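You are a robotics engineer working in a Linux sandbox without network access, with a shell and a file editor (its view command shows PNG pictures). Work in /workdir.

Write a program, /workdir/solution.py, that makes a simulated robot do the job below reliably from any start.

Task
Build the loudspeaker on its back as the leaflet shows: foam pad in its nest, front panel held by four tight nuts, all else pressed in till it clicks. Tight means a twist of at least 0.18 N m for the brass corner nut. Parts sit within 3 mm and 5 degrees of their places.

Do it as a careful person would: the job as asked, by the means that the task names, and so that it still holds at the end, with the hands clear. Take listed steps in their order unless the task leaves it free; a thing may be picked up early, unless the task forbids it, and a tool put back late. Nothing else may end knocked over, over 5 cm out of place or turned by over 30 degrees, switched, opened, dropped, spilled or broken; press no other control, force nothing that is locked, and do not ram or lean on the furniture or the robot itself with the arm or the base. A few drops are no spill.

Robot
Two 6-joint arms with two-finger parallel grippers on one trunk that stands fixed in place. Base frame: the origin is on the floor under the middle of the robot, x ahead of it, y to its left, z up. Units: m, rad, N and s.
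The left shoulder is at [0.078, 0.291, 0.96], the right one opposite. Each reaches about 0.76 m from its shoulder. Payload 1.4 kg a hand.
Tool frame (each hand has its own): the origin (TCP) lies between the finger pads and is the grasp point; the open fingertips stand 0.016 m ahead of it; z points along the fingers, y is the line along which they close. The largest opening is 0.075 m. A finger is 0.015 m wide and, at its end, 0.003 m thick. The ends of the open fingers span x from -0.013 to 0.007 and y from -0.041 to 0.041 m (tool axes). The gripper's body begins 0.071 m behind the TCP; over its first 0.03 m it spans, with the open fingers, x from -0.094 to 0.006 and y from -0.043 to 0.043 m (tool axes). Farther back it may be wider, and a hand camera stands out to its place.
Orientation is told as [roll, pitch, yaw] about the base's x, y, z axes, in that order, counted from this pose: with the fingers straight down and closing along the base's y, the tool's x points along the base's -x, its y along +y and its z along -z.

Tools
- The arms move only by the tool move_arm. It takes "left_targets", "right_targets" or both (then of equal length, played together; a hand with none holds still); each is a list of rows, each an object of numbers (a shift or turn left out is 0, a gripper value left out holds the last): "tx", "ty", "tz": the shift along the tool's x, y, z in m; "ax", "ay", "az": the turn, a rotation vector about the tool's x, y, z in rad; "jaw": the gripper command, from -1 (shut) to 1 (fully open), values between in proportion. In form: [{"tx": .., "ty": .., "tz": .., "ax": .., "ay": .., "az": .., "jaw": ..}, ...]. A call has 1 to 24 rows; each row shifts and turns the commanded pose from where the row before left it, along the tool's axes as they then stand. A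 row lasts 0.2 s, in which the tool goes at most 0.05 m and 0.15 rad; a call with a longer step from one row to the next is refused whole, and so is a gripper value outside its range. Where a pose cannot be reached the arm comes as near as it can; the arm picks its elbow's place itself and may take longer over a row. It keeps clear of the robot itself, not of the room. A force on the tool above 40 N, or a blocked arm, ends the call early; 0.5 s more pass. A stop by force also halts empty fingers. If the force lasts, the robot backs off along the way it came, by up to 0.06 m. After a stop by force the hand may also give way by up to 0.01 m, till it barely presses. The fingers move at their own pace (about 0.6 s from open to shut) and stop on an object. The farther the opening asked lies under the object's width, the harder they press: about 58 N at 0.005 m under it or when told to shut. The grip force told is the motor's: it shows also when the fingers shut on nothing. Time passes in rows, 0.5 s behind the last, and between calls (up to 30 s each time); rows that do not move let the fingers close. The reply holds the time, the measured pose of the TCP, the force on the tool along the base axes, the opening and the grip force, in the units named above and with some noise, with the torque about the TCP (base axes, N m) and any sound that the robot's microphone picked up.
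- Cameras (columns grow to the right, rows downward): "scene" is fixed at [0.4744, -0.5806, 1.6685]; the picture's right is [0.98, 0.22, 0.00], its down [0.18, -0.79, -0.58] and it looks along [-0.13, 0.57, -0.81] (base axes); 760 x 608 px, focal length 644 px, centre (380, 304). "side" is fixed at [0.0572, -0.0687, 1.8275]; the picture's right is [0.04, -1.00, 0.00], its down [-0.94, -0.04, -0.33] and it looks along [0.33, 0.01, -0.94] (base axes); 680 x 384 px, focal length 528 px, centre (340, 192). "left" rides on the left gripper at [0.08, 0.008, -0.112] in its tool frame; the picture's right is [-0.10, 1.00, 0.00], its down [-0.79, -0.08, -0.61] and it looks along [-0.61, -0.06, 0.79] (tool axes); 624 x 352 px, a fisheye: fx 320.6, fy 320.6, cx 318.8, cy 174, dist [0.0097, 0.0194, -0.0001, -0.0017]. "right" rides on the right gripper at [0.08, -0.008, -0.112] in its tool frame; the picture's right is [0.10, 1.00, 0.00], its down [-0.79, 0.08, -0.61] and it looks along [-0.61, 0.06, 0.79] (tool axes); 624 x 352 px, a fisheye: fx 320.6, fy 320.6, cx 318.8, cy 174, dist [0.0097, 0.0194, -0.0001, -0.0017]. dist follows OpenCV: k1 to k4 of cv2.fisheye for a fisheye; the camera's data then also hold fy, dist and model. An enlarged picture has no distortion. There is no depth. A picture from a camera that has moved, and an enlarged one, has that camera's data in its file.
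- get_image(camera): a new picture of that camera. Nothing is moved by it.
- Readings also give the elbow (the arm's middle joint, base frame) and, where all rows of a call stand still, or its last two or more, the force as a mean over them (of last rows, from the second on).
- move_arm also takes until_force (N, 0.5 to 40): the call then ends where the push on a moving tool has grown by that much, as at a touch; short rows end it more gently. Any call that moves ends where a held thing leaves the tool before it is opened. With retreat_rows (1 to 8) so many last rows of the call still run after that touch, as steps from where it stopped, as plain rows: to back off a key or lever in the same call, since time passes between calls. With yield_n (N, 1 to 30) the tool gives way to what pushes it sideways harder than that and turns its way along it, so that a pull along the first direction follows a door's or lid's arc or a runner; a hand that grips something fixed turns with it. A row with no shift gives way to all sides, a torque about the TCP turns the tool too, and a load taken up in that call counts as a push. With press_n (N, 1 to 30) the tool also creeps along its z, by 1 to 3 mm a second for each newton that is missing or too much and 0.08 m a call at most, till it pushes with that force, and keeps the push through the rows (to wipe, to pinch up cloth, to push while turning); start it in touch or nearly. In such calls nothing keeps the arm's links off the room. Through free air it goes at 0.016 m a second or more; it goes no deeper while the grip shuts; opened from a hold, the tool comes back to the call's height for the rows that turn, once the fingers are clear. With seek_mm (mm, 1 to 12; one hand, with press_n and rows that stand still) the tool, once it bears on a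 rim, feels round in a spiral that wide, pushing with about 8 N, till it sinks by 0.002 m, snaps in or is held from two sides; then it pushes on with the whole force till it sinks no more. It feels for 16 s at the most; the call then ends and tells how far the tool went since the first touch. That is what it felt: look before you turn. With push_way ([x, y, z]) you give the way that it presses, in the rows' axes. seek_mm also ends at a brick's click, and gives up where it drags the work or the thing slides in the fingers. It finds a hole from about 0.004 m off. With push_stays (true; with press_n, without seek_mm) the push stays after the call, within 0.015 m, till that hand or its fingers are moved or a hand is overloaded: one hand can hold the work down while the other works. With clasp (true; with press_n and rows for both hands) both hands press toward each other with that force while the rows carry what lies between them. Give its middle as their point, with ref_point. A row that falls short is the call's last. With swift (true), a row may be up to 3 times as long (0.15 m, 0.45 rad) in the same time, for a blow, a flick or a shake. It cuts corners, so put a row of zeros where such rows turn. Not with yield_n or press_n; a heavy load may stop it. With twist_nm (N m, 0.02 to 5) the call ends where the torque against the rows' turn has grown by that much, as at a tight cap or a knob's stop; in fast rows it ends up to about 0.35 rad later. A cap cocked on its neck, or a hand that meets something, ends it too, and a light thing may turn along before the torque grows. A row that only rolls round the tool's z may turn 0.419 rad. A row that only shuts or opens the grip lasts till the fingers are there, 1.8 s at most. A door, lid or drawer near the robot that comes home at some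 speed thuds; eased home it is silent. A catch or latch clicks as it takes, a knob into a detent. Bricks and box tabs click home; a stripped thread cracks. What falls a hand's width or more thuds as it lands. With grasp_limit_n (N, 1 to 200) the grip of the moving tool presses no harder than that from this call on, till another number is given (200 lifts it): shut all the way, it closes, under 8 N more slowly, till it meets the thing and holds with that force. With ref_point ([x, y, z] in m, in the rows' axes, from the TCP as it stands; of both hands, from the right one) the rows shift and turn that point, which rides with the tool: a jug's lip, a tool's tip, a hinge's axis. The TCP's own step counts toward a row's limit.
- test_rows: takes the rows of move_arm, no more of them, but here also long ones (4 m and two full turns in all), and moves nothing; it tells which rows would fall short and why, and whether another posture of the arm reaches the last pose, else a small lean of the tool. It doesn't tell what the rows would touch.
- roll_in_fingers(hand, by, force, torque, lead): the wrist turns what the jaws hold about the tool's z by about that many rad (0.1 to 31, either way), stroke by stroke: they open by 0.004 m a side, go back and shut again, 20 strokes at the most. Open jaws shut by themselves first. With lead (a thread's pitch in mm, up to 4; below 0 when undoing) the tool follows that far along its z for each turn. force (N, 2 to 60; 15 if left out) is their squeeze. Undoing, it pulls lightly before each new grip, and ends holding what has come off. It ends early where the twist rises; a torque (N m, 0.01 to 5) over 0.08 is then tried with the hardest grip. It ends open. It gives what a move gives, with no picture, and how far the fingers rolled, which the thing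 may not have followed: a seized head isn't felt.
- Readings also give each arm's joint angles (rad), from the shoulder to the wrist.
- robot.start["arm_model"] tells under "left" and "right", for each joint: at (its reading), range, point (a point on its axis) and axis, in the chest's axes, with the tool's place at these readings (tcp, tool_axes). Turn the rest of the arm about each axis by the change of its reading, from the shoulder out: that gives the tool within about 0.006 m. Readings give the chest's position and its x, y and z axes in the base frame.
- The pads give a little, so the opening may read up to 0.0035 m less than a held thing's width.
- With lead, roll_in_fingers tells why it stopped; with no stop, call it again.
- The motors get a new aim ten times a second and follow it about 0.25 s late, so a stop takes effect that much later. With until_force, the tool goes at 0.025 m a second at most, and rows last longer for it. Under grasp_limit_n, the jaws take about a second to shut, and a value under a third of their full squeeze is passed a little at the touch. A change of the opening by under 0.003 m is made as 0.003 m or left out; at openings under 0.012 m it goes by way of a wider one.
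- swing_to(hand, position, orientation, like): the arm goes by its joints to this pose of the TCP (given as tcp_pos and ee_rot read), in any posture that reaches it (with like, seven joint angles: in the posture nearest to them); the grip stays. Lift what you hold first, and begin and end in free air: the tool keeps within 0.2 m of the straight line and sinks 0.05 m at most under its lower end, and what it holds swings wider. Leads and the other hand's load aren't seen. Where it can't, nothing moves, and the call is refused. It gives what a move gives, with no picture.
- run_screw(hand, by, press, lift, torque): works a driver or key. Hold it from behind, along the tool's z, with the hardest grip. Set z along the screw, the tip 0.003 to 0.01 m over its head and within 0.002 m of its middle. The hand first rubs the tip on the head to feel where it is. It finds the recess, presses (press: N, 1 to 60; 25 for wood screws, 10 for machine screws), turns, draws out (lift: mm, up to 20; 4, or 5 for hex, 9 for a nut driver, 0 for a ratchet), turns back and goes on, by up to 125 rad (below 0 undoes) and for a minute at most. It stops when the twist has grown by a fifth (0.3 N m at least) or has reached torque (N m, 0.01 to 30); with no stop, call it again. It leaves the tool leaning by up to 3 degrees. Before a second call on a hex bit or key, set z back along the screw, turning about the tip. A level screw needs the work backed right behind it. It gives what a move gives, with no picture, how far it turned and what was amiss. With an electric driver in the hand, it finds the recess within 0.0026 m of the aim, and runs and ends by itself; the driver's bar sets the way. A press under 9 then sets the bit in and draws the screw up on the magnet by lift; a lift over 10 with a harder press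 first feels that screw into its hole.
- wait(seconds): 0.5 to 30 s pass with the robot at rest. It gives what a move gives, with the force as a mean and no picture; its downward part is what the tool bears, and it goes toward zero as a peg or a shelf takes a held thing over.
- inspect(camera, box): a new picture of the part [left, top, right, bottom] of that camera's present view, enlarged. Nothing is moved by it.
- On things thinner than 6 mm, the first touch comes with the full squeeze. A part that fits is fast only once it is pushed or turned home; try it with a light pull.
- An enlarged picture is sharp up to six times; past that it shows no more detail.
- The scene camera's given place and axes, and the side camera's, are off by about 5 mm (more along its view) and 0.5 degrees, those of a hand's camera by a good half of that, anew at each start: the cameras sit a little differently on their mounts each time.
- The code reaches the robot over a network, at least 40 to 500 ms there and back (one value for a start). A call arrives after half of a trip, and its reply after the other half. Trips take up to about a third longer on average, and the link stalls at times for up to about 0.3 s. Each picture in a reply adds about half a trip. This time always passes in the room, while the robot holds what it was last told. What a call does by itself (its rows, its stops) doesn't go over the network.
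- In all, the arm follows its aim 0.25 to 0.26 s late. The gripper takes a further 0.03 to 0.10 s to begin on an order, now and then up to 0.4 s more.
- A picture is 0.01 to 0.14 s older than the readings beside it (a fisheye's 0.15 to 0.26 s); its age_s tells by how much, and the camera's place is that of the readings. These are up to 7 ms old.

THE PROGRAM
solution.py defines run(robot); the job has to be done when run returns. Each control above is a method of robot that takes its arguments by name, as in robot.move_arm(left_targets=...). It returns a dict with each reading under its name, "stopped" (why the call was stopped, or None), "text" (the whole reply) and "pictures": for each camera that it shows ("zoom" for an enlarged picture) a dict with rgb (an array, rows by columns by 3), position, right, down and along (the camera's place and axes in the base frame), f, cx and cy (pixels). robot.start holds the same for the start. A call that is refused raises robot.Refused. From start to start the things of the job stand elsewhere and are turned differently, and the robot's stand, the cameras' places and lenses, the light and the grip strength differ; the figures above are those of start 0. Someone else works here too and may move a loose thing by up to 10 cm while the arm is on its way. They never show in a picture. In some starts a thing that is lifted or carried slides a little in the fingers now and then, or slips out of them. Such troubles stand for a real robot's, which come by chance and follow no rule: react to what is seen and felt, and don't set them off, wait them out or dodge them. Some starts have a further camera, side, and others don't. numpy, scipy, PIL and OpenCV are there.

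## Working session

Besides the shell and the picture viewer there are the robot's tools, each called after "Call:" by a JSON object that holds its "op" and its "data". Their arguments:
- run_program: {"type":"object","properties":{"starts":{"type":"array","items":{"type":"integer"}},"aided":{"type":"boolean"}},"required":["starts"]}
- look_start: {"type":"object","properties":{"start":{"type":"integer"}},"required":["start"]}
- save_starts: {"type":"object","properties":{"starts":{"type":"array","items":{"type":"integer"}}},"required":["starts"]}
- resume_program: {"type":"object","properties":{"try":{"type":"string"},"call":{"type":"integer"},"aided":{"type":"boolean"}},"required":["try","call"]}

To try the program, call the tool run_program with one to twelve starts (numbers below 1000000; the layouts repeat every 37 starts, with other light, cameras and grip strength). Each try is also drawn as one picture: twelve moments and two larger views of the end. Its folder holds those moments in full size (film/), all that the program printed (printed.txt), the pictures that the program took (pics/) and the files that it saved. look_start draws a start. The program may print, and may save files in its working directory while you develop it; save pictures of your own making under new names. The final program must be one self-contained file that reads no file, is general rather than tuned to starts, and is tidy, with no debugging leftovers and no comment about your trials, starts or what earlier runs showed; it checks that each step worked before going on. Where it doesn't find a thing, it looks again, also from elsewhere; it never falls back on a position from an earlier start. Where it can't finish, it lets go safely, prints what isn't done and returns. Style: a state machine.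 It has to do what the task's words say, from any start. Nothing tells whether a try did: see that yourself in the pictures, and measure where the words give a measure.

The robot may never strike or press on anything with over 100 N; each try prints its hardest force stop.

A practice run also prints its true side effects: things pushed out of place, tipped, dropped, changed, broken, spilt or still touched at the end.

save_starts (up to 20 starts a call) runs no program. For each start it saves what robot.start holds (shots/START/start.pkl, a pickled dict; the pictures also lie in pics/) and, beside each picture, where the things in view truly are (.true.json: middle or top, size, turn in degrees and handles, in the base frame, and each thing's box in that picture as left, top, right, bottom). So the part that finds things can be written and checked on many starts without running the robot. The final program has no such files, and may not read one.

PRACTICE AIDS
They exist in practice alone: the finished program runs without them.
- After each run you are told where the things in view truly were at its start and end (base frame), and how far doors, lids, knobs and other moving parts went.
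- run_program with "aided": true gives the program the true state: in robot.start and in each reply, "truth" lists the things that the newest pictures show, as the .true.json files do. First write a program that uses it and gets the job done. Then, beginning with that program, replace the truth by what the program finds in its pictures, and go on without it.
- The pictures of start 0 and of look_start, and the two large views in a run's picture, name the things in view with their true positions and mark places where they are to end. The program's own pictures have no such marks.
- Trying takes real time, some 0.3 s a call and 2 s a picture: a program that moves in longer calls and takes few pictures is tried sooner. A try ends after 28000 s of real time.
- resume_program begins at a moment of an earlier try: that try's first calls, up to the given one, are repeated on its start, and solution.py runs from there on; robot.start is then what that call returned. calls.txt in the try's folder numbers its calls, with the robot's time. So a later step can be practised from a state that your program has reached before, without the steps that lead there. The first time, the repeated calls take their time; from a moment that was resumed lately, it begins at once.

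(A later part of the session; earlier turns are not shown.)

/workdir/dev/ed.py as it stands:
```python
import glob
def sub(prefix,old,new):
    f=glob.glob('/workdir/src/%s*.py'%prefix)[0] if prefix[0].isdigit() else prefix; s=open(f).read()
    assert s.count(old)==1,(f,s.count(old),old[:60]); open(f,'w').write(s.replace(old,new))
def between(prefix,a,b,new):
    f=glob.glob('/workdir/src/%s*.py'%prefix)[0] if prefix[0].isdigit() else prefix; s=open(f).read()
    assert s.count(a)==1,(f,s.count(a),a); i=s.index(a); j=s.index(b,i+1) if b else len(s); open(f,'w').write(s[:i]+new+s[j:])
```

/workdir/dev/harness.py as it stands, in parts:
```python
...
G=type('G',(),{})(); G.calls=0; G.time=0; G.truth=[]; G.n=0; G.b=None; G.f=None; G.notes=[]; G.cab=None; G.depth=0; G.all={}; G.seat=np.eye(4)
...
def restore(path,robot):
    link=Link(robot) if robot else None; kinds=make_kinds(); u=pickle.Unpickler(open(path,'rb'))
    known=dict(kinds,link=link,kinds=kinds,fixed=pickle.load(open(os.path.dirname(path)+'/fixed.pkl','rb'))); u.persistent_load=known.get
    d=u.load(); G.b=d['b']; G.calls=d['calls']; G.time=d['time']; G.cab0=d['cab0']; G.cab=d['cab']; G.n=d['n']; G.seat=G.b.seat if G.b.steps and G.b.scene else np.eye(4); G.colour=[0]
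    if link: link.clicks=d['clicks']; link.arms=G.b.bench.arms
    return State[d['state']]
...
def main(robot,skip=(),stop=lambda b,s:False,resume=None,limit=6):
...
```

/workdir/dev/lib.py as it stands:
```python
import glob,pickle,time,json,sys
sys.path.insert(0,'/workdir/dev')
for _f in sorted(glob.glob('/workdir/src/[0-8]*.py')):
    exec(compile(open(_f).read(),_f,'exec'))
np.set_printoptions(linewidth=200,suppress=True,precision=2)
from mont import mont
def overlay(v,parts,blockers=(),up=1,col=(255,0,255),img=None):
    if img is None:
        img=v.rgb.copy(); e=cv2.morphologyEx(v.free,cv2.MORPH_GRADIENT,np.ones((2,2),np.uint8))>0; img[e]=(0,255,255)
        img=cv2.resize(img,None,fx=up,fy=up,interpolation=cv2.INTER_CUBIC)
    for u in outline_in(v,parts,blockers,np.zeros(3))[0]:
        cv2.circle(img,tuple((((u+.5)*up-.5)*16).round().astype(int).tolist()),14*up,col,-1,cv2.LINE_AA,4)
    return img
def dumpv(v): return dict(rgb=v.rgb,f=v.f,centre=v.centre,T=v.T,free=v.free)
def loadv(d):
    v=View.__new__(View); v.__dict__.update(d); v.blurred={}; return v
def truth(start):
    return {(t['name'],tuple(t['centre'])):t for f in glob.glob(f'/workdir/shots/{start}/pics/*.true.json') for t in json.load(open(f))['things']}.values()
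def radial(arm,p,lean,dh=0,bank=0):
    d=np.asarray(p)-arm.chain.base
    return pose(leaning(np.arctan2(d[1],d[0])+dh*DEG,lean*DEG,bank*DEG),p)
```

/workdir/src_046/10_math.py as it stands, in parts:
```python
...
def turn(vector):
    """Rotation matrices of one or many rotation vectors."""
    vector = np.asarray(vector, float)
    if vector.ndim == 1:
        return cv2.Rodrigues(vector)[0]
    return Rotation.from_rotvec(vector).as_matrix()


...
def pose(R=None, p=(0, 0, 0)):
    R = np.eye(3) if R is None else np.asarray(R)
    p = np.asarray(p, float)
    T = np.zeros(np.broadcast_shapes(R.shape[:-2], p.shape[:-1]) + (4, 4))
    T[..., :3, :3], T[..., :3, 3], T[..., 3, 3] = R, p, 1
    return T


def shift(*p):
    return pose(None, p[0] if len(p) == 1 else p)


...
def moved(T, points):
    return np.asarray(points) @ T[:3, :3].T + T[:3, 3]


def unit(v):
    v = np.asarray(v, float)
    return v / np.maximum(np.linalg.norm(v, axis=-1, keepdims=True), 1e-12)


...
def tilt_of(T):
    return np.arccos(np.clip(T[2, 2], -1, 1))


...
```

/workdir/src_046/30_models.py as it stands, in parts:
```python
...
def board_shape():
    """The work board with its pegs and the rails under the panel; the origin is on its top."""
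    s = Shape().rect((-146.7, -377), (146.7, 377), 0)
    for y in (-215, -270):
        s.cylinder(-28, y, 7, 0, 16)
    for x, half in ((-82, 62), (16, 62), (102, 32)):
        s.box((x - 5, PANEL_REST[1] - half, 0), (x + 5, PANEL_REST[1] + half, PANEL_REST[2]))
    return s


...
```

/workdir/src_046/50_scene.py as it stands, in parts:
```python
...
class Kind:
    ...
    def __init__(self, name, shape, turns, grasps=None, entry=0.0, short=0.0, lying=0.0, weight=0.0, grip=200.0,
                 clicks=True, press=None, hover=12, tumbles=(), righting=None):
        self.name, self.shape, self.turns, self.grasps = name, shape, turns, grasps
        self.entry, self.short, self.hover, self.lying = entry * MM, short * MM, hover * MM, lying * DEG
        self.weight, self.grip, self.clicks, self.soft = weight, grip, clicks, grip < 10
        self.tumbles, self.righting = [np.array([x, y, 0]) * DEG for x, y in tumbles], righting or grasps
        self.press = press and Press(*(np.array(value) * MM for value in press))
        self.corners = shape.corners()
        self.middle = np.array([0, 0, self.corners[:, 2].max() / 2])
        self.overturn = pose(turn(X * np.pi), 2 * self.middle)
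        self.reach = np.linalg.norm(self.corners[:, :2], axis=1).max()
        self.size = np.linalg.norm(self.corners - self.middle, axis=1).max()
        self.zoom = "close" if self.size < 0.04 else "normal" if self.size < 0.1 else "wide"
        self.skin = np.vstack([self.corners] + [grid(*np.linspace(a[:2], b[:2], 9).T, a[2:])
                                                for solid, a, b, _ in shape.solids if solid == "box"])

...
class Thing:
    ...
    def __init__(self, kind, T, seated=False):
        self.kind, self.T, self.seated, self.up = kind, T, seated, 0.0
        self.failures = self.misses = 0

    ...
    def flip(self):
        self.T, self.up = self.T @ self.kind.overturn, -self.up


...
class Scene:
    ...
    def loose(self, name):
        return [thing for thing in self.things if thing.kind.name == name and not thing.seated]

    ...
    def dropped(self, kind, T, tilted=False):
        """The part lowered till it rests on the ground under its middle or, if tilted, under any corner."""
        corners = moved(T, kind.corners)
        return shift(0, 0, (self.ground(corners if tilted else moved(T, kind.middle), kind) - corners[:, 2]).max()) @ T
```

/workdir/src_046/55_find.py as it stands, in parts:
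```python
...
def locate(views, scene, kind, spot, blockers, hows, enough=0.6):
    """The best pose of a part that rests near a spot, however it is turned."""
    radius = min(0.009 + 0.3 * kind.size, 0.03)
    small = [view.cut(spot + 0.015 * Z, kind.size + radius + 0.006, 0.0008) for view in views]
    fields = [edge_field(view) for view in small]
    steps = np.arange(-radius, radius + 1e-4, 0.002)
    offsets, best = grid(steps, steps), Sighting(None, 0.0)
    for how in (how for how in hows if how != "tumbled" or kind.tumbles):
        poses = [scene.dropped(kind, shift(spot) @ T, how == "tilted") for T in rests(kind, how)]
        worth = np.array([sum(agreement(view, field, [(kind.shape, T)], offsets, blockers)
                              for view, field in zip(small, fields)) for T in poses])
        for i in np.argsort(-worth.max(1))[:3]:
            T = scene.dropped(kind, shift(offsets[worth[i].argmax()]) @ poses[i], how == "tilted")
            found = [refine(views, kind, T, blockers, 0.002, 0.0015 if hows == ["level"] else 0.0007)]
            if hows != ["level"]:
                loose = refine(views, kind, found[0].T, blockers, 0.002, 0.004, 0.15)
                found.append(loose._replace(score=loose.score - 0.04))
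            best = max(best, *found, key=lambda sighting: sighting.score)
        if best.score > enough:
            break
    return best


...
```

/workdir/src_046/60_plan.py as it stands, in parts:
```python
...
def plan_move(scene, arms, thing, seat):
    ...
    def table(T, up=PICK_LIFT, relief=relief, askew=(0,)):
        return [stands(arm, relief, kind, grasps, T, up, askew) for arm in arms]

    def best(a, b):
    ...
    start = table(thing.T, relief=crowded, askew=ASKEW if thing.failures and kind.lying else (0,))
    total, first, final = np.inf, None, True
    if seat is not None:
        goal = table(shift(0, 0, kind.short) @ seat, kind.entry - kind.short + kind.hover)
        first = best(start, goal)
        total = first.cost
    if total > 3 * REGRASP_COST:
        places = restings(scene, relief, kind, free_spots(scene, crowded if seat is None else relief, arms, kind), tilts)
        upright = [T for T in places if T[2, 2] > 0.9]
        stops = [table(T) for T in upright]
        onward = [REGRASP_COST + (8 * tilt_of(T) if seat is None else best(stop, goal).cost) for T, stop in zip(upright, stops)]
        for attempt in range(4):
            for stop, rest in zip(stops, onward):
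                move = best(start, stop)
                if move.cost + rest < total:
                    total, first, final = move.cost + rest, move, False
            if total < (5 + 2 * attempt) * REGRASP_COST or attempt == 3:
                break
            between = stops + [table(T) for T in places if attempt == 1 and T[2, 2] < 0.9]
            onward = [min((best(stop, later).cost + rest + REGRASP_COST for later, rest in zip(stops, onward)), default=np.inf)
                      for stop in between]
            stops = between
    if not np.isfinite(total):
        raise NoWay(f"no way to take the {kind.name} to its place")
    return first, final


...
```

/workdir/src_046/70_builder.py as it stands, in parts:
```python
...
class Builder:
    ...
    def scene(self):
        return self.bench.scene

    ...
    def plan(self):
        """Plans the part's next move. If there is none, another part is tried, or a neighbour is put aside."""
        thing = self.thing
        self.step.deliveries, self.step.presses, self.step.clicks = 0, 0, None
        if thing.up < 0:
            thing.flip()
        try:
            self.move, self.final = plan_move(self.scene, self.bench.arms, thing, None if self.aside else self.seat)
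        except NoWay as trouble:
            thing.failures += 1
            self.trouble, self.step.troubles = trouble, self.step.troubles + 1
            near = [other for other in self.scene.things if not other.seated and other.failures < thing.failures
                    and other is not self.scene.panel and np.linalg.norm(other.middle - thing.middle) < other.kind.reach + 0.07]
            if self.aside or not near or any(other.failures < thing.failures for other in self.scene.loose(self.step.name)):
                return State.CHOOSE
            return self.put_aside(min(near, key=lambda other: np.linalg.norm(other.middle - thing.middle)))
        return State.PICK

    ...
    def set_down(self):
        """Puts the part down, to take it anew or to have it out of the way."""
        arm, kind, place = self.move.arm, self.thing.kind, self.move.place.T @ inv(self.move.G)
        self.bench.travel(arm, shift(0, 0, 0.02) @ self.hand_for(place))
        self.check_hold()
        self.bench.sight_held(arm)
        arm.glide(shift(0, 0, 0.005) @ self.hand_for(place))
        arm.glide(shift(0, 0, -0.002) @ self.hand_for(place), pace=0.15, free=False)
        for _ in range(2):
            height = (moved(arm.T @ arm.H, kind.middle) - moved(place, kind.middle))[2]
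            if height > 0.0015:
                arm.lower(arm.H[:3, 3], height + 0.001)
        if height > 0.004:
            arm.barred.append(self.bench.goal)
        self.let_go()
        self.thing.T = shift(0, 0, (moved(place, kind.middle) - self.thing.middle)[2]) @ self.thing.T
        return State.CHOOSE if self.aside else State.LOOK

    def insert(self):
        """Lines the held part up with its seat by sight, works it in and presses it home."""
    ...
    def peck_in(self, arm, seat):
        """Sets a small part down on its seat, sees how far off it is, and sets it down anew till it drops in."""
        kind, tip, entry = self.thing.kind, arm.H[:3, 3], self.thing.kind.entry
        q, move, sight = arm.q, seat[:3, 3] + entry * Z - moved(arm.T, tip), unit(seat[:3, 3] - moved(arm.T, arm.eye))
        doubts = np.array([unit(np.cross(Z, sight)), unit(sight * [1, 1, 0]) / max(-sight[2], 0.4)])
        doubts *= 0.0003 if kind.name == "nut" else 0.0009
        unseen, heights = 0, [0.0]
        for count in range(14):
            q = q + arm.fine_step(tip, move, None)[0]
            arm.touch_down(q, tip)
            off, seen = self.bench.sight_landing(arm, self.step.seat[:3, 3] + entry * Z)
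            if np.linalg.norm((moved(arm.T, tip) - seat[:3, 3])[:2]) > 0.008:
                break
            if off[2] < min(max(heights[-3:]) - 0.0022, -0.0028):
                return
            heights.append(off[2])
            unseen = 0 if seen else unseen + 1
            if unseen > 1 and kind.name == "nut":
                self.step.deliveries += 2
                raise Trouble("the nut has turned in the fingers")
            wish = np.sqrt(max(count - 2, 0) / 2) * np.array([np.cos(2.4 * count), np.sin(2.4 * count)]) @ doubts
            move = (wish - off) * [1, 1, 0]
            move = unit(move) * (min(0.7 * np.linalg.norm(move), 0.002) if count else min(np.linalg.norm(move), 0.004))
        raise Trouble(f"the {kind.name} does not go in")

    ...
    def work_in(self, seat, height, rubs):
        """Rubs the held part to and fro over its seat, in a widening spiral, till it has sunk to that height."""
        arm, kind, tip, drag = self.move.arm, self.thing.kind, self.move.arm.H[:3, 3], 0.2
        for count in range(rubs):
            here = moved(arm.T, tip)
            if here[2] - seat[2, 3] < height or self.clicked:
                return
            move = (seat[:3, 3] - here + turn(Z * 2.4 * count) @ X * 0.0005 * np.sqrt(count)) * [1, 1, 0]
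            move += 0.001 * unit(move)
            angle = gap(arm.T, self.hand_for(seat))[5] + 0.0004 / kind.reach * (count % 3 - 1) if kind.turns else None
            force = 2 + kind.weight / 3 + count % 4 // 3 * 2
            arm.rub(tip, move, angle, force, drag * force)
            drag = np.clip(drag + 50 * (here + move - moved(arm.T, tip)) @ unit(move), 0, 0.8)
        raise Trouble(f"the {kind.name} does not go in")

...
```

View /workdir/view/m.png

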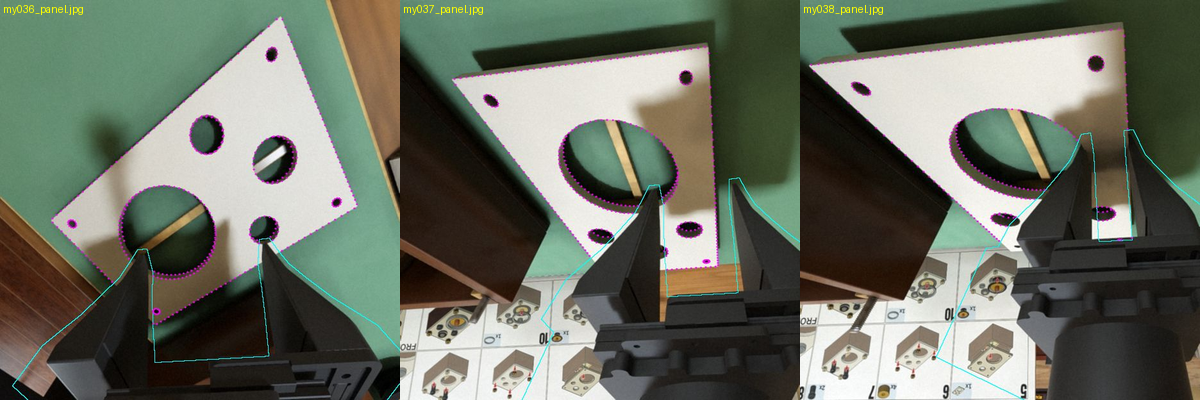

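```bash
cd /workdir/dev; export OMP_NUM_THREADS=1 OPENBLAS_NUM_THREADS=1
python3 - <<'E'
from ed import *
sub('30','''        s.box((x - 5, PANEL_REST[1] - half, 0), (x + 5, PANEL_REST[1] + half, PANEL_REST[2]))
    return s
''','''        s.box((x - 5, PANEL_REST[1] - half, 0), (x + 5, PANEL_REST[1] + half, PANEL_REST[2]))
    return s.box((-82, PANEL_REST[1] - 4, 0), (102, PANEL_REST[1] + 4, 10))
''')
sub('55','''                found.append(loose._replace(score=loose.score - 0.04))
''','''                found += [loose._replace(score=loose.score - 0.04)] * bool(tilt_of(loose.T) * kind.reach > 0.003)
''')
between('60','''        upright = [T for T in places if T[2, 2] > 0.9]''','''    if not np.isfinite(total):''','''        places = [T for T in places if np.abs(moved(T, kind.axes) - moved(thing.T, kind.axes)).max() > 0.012]
        upright = [T for T in places if T[2, 2] > 0.9]
        stops = [table(T) for T in upright]
        onward = [REGRASP_COST + (8 * tilt_of(T) if seat is None else best(stop, goal).cost) for T, stop in zip(upright, stops)]
        for attempt in range(4):
            for stop, rest in zip(stops, onward):
                move = best(start, stop)
                if move.cost + rest < total:
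                    total, first, final = move.cost + rest, move, False
            if total < (5 + 2 * attempt) * REGRASP_COST or attempt == 3:
                break
            between = stops + [table(T) for T in places if attempt == 1 and T[2, 2] < 0.9]
            onward = [min([best(stop, later).cost + rest + REGRASP_COST if later is not stop else rest
                           for later, rest in zip(stops, onward)], default=np.inf) for stop in between]
            stops = between
''')
sub('50','''        self.overturn = pose(turn(X * np.pi), 2 * self.middle)
''','''        self.axes = self.middle + 0.03 * np.array([Z, -Z] + [X, -X] * bool(turns))
        self.overturn = pose(turn(X * np.pi), 2 * self.middle)
''')
sub('50','self.failures = self.misses = 0','self.failures = self.misses = self.relays = 0')
sub('70','''            thing.flip()
        try:''','''            thing.flip()
        sunk = (self.scene.dropped(thing.kind, thing.T) - thing.T)[2, 3]
        thing.T = shift(0, 0, sunk * (0 < sunk < 0.004)) @ thing.T
        try:''')
sub('70','''        return State.CHOOSE if self.aside else State.LOOK

    def insert''','''        self.thing.relays += 1
        self.thing.failures += self.thing.relays > 4
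        return State.CHOOSE if self.aside else State.LOOK

    def insert''')
sub('70','''        doubts = np.array([unit(np.cross(Z, sight)), unit(sight * [1, 1, 0]) / max(-sight[2], 0.4)])
''','''        doubts = np.array([unit(np.cross(Z, sight)), unit(sight * [1, 1, 0]) / max(-sight[2], 0.4)])
''')
sub('70','''            if off[2] < min(max(heights[-3:]) - 0.0022, -0.0028):
                return
''','''            looks_sunk = kind.name != "nut" or off[:2] @ sight[:2] * sight[2] > 0.0015 * (1 - sight[2] ** 2)
            if off[2] < min(max(heights[-3:]) - 0.0022, -0.0028 if looks_sunk else -0.005):
                return
''')
E
cat > t20.py <<'E'
from harness import *
import sys
for c in (103,125,196):
    restore('/workdir/runs/046_start93/ck%04d.pkl'%c,None); b=G.b; G.f=sys.stdout; t=time.process_time(); b.plan(); print(time.process_time()-t)
E
python3 t20.py
```

```text
   plan capacitor left 2.3 relay to [-30.0 438.0 8.6] -22/10/0 90/10/0 G [-11.1 0.0 4.0] open [38.0 38.0]
8.750000413
   plan capacitor left 6.0 relay to [-133.2 91.7 29.6] 90/-35/-0 -75/55/0 G [-12.1 0.0 29.6] open [38.0 27.0]
4.036045395
   plan capacitor left 4.7 relay to [-35.0 458.6 22.6] -44/45/0 120/-45/0 G [9.9 0.0 33.1] open [38.0 38.0]
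3.8685881559999995
```

```bash
cd /workdir; for s in 94 97 84 77 85; do echo "== $s"; grep -n -B1 "TROUBLE" runs/046_start$s/log.txt | grep -v "^--" | cut -c1-230; done
```

```text
== 94
434-      ! 571 stopped in row 1 (left hand): the held thing left the tool; the commanded pose is now the measured one
435:   TROUBLE Stopped('stopped in row 1 (left hand): the held thing left the tool; the commanded pose is now the measured one')
581-      ! 752 stopped in row 5 (right hand): the held thing left the tool; the commanded pose is now the measured one
582:   TROUBLE Stopped('stopped in row 5 (right hand): the held thing left the tool; the commanded pose is now the measured one')
585-      ! 754 stopped in row 1 (right hand): the held thing left the tool; the commanded pose is now the measured one
586:   TROUBLE Stopped('stopped in row 1 (right hand): the held thing left the tool; the commanded pose is now the measured one')
== 97
719-      ! 934 stopped in row 8 (right hand): the held thing left the tool; the commanded pose is now the measured one
720:   TROUBLE Stopped('stopped in row 8 (right hand): the held thing left the tool; the commanded pose is now the measured one')
== 84
46-      ! 69 stopped in row 6 (right hand): the held thing left the tool; the commanded pose is now the measured one
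47:   TROUBLE Stopped('stopped in row 6 (right hand): the held thing left the tool; the commanded pose is now the measured one')
462-      ! 625 stopped in row 2 (left hand): the held thing left the tool; the commanded pose is now the measured one
463:   TROUBLE Stopped('stopped in row 2 (left hand): the held thing left the tool; the commanded pose is now the measured one')
783-   landed 0.38 off [1.08 0.13 -3.4] tilt 2.0 Fz -0.2 #230
784:   TROUBLE Trouble('the tube does not go in')
822-      ! 1053 stopped in row 7 (right hand): the held thing left the tool; the commanded pose is now the measured one
823:   TROUBLE Stopped('stopped in row 7 (right hand): the held thing left the tool; the commanded pose is now the measured one')
== 77
73-   rub [0.8 -3.3 5.3] d3.4 -> [-1.8 7.1 5.3] Fz 6.1
74:   TROUBLE Trouble('the crossover does not go in')
235-   rub [1.4 -2.9 18.6] d3.9 -> [-0.2 -1.9 18.9] Fz 4.9
236:   TROUBLE Trouble('the panel does not go in')
== 85
741-   jaw 13 -> 14.1
742:   TROUBLE Trouble('the fingers missed the nut')
```

```bash
cd /workdir; dev/sl 046_start94 425 440 | cut -c1-900; dev/sl 046_start94 570 592 | cut -c1-900;  dev/sl 046_start84 455 466| cut -c1-900; dev/pk 046 tube | grep ^84; dev/sl 046_start77 42 90 | cut -c1-1500;  dev/sl 046_start77 200 250 | cut -c1-1500; dev/sl 046_start85 728 752 | cut -c1-700
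```

```text
jaw 13 -> 20.9 turn 0.15 -82/40/0 [2.0 1.0 11.0] w 20.9 F [-2.9  0.8  0.4] Mz +0.070 lag [-3.1 40.3 -49.3 49.1 -26.3 -27.3] back 32/40/-0 [-1.5 1.6 15.0] w 49.7 F [-2.2  2.3 -0.5] Mz -0.020 lag [4.7 43.1 -43.9 24.0 24.1 20.0] 
SCREW c564 cab.63(-0.0 -0.0 0.1) trim 32/40/-1 [-2.6 1.0 3.8] -> [-2.0 1.0 0.3] 3 calls jaw 13 -> 22.3 turn 0.15 -82/37/-1 [-0.9 16.3 7.9] w 12.6 F [-0.1  0.4 -1.5] Mz +0.020 lag [1.8 -2.3 -6.5 2.6 1.0 0.5] TROUBLE Stopped('stopped in row 1 (left hand): the held thing left the tool; the commanded pose is now the measured one') 
RECOVER c571 jaw 25 -> 24.5 
STANCE c576 cab.81(2.5 0.1 0.2) 
jaw 50 -> 50.4 
LOOK c738 see r105/-10/1 .65 t0 e(2.1 0.0 -0.6) t0#150 
PLAN c744 plan nut right 2.7 final 105/-15/-0 -92/-15/0 G [-0.8 0.0 21.6] open [44.5 44.5] 
PICK c744 see r105/-15/1 .50 t0 e(1.5 0.4 -0.6) t0#151 trim 105/-15/-0 [-0.9 0.1 -0.5] -> [-0.9 0.1 -0.5] 0 calls jaw 0 -> 20.9 see r105/-15/-0 .44 t0 e(2.8 1.0 -0.7) t0#152 
INSERT c751 TROUBLE Stopped('stopped in row 5 (right hand): the held thing left the tool; the commanded pose is now the measured one') 
RECOVER c752 TROUBLE Stopped('stopped in row 1 (right hand): the held thing left the tool; the commanded pose is now the measured one') 
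RECOVER c754 jaw 0 -> 0.0 jaw 12 -> 11.9 
LOOK c760 see r105/-10/0 .65 t0 e(0.6 0.8 -0.7) t0#153 
turn 0.15 -98/43/-1 [2.1 6.7 9.8] w 20.7 F [-4.9  1.9 -0.2] Mz +0.030 lag [-5.8 20.4 -13.5 -3.6 -42.0 -18.3] back 26/45/-0 [4.9 3.6 16.2] w 49.7 F [-3.2  3.2 -1.3] Mz -0.010 lag [12.1 29.0 -17.3 20.2 28.0 22.6] 
SCREW c618 cab.57(-2.0 2.5 0.5) trim 26/41/-0 [5.8 0.7 4.7] -> [-1.6 -1.4 -2.2] 3 calls jaw 13 -> 21.7 turn 0.15 -98/44/-1 [4.3 5.0 9.8] w 21.6 F [-3.8  0.4  0.4] Mz +0.170 lag [-4.0 3.3 16.2 -16.5 -32.1 -20.8] TROUBLE Stopped('stopped in row 2 (left hand): the held thing left the tool; the commanded pose is now the measured one') 
RECOVER c625 jaw 26 -> 25.6 
84 tub c965 133/1/2 .52(-1.3 -2.2 -2.5) .50(-0.7 -0.3 -2.6) .48(-1.9 0.3 -2.6) .52(0.8 -0.2 -3.0) .44(-1.4 0.5 -2.8) .48(1.6 2.0 -3.0) .46(-0.4 -0.3 -3.2) .45(-0.8 0.1 -3.2) .44(2.6 1.1 -3.2) .43(-0.5 -0.3 -3.5) .40(-0.5 0.5 -3.3) .44(0.5 -0.9 -3.9) .38(0.9 1.3 -3.5) .38(1.1 0.1 -3.4) rubs 0  Trouble('the tube does not go in')
84 tub c1006 132/-5/2 .62(-0.9 -2.1 -2.1) .30(1.9 -2.5 -8.2) rubs 0 
84 tub c1111 -48/55/0 .41(-7.8 7.8 -8.8) rubs 0 
see l25/25/-0 .63 t0 e(3.9 1.5 0.1) t0#3 
INSERT c66 held.49 e(1.3 1.2 1.8) t0#4 cab.75(3.2 0.1 -1.6) held.52 e(1.3 0.4 1.2) t0#6 cab.73(0.0 0.2 -1.4) trim 61/26/-1 [-1.5 -2.3 4.7] -> [0.8 -1.9 5.8] 6 calls lower [-0.8 -0.2 6.9] r(-0.5 -0.8 6.6|2.7) r(-0.8 -0.3 6.6|1.5) r(1.3 -2.1 6.4|0.8) r(0.8 0.1 5.8|4.5) r(1.2 -0.0 6.2|2.2) r(1.1 -1.6 6.1|3.0) r(1.6 0.9 6.0|4.0) r(-0.4 -2.1 5.8|6.6) r(4.1 3.1 6.5|0.9) r(2.6 2.6 6.3|3.9) r(1.5 -0.8 6.0|5.3) r(-8.1 15.9 5.2|3.0) r(-7.7 13.1 5.2|6.8) r(-1.4 8.7 5.5|7.1) r(-1.9 8.3 5.1|8.0) r(-2.1 7.6 4.9|6.2) r(-1.6 8.4 5.2|4.9) r(-2.2 7.9 5.2|6.6) r(-1.8 7.9 5.2|6.2) r(-1.9 7.6 4.9|6.4) r(-1.8 7.9 5.3|8.4) r(-1.5 8.2 5.4|6.6) r(-2.1 8.0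 5.3|4.6) r(-1.8 7.1 5.3|6.1) TROUBLE Trouble('the crossover does not go in') 
RECOVER c105 jaw 0 -> 27.8 
INSERT c109 held.49 e(0.5 0.5 1.6) t1#8 cab.61(-0.1 -1.3 -1.2) held.46 e(1.5 0.7 2.1) t1#10 cab.59(-1.0 -0.8 -1.4) trim 60/25/-1 [1.4 0.4 6.9] -> [1.9 -2.9 6.8] 6 calls lower [-0.0 -0.9 7.9] r(-0.8 2.5 7.3|1.3) r(-2.3 0.1 6.0|0.2) r(-1.6 -1.1 6.1|1.8) r(-2.7 -0.7 5.4|1.7) r(-2.6 -0.5 5.5|2.0) r(-1.6 -1.0 5.8|1.2) 

PICK c289 see l-0/10/0 .91 t0 e(2.2 -0.2 -0.1) t0#41 trim 0/10/0 [-0.8 -1.1 -0.6] -> [0.2 0.5 -0.2] 2 calls jaw 0 -> 26.0 see l0/10/0 .87 t0 e(2.0 0.7 0.5) t0#42 
INSERT c299 held.79 e(-0.2 0.5 0.9) t0#43 cab.62(-0.1 0.6 0.0) held.79 e(0.3 -0.2 1.0) t0#45 cab.61(0.1 -0.5 -0.1) trim 0/9/1 [-1.0 -1.4 6.7] -> [0.8 0.3 3.3] 6 calls lower [0.1 0.0 21.3] r(-0.9 -0.2 21.0|1.4) r(0.2 0.6 21.1|1.1) r(-2.4 -3.2 21.1|0.5) r(-1.9 -1.2 18.6|2.8) r(-1.3 -1.5 19.0|1.7) r(-0.8 -1.5 19.2|1.7) r(-1.7 -0.6 18.6|1.8) r(-0.2 -2.2 18.9|3.8) r(-0.9 -1.1 18.5|2.8) r(-1.9 -0.6 18.4|3.2) r(-0.5 -1.9 19.2|2.3) r(-1.3 0.3 18.1|4.2) r(-1.2 -2.2 19.5|3.5) r(-0.5 -1.5 19.1|2.5) r(-1.5 -0.3 18.5|2.8) r(-0.8 -2.8 19.2|4.1) r(-0.9 -0.8 18.4|2.2) r(-2.8 -1.1 18.3|3.3) r(-0.6 -1.3 18.9|2.2) r(-1.7 0.4 17.8|4.6) r(-2.9 -4.2 19.3|1.6) r(-0.6 -1.3 18.8|2.2) r(-2.3 -0.6 18.6|3.3) r(-0.2 -1.9 18.9|4.9) TROUBLE Trouble('the panel does not go in') 
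RECOVER c338 jaw 0 -> 26.0 
INSERT c342 held.79 e(0.7 0.3 0.9) t1#47 cab.60(0.2 -0.1 0.1) held.79 e(-0.4 0.8 0.6) t1#49 cab.61(1.3 0.0 0.4) trim 1/10/1 [-2.4 -0.4 3.5] -> [0.8 -0.1 4.2] 6 calls lower [0.0 0.1 21.1] r(-0.1 -0.2 20.3|0.5) r(-1.4 0.1 19.9|1.8) r(-0.4 -0.6 19.9|1.5) r(1.2 1.2 19.6|3.5) 

SCREW c923 cab.80(-0.7 -0.4 0.8) 
STANCE c924 cab.63(0.7 -2.3 0.2) nut 0.76 height 2.0 err [-0.5 2.2 1.2] y-91 t0 at [96.0 -58.0 101.5] #199 cab.71(-0.7 2.1 -0.3) nut 0.80 height 2.4 err [0.1 -0.2 1.2] y-91 t0 at [96.0 -58.0 101.5] #201 cab.78(-0.6 -0.2 0.6) nut 0.74 height 1.9 err [0.6 0.1 1.2] y-91 t0 at [96.0 -58.0 101.5] #203 stroke right [ 45.   0.  81.  28. -24.] drift [0.9 -2.5 -0.3] [0.5 -0.1 -0.9] 
SCREW c936 cab.80(0.2 -0.6 0.5) trim 80/43/-0 [0.2 1.9 -0.1] -> [0.2 -0.7 6.9] 3 calls jaw 13 -> 14.1 TROUBLE Trouble('the fingers missed the nut') 
RECOVER c943 jaw 26 -> 26.1 
STANCE c948 cab.67(0.8 -1.1 1.0) nut 0.77 height 2.0 err [-0.9 1.7 1.0] y-98 t0 at [96.0 -58.0 101.5] #206 cab.71(-0.8 1.9 -0.0) nut 0.74 height 2.4 err [-0.3 -0.5 1.0] y-98 t0 at [96.0 -58.0 101.5] #208 cab.79(-1.1 -0.0 0.7) nut 0.75 height 1.9 err [0.7 -0.4 1.0] y-98 t0 at [96.0 -58.0 101.5] #210 
```

```bash
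cd /workdir/dev; python3 - <<'E'
from ed import *
sub('70','''            move += 0.001 * unit(move)
''','''            if np.linalg.norm(move) > 0.009:
                break
            move += 0.001 * unit(move)
''')
E
cat > ../solution.py <<'E'
import sys,os; sys.path.insert(0,'/workdir/dev')
import harness
def run(robot):
    harness.main(robot,limit=22,stop=lambda b,s:harness.G.time>3800)
E
python3 names.py | grep -v "unused local"
```

```text
unused: ['run']
unused methods: ['survey', 'choose', 'slide', 'search', 'plan', 'check', 'stance', 'screw', 'tighten', 'recover', 'finish']
long lines: []
```

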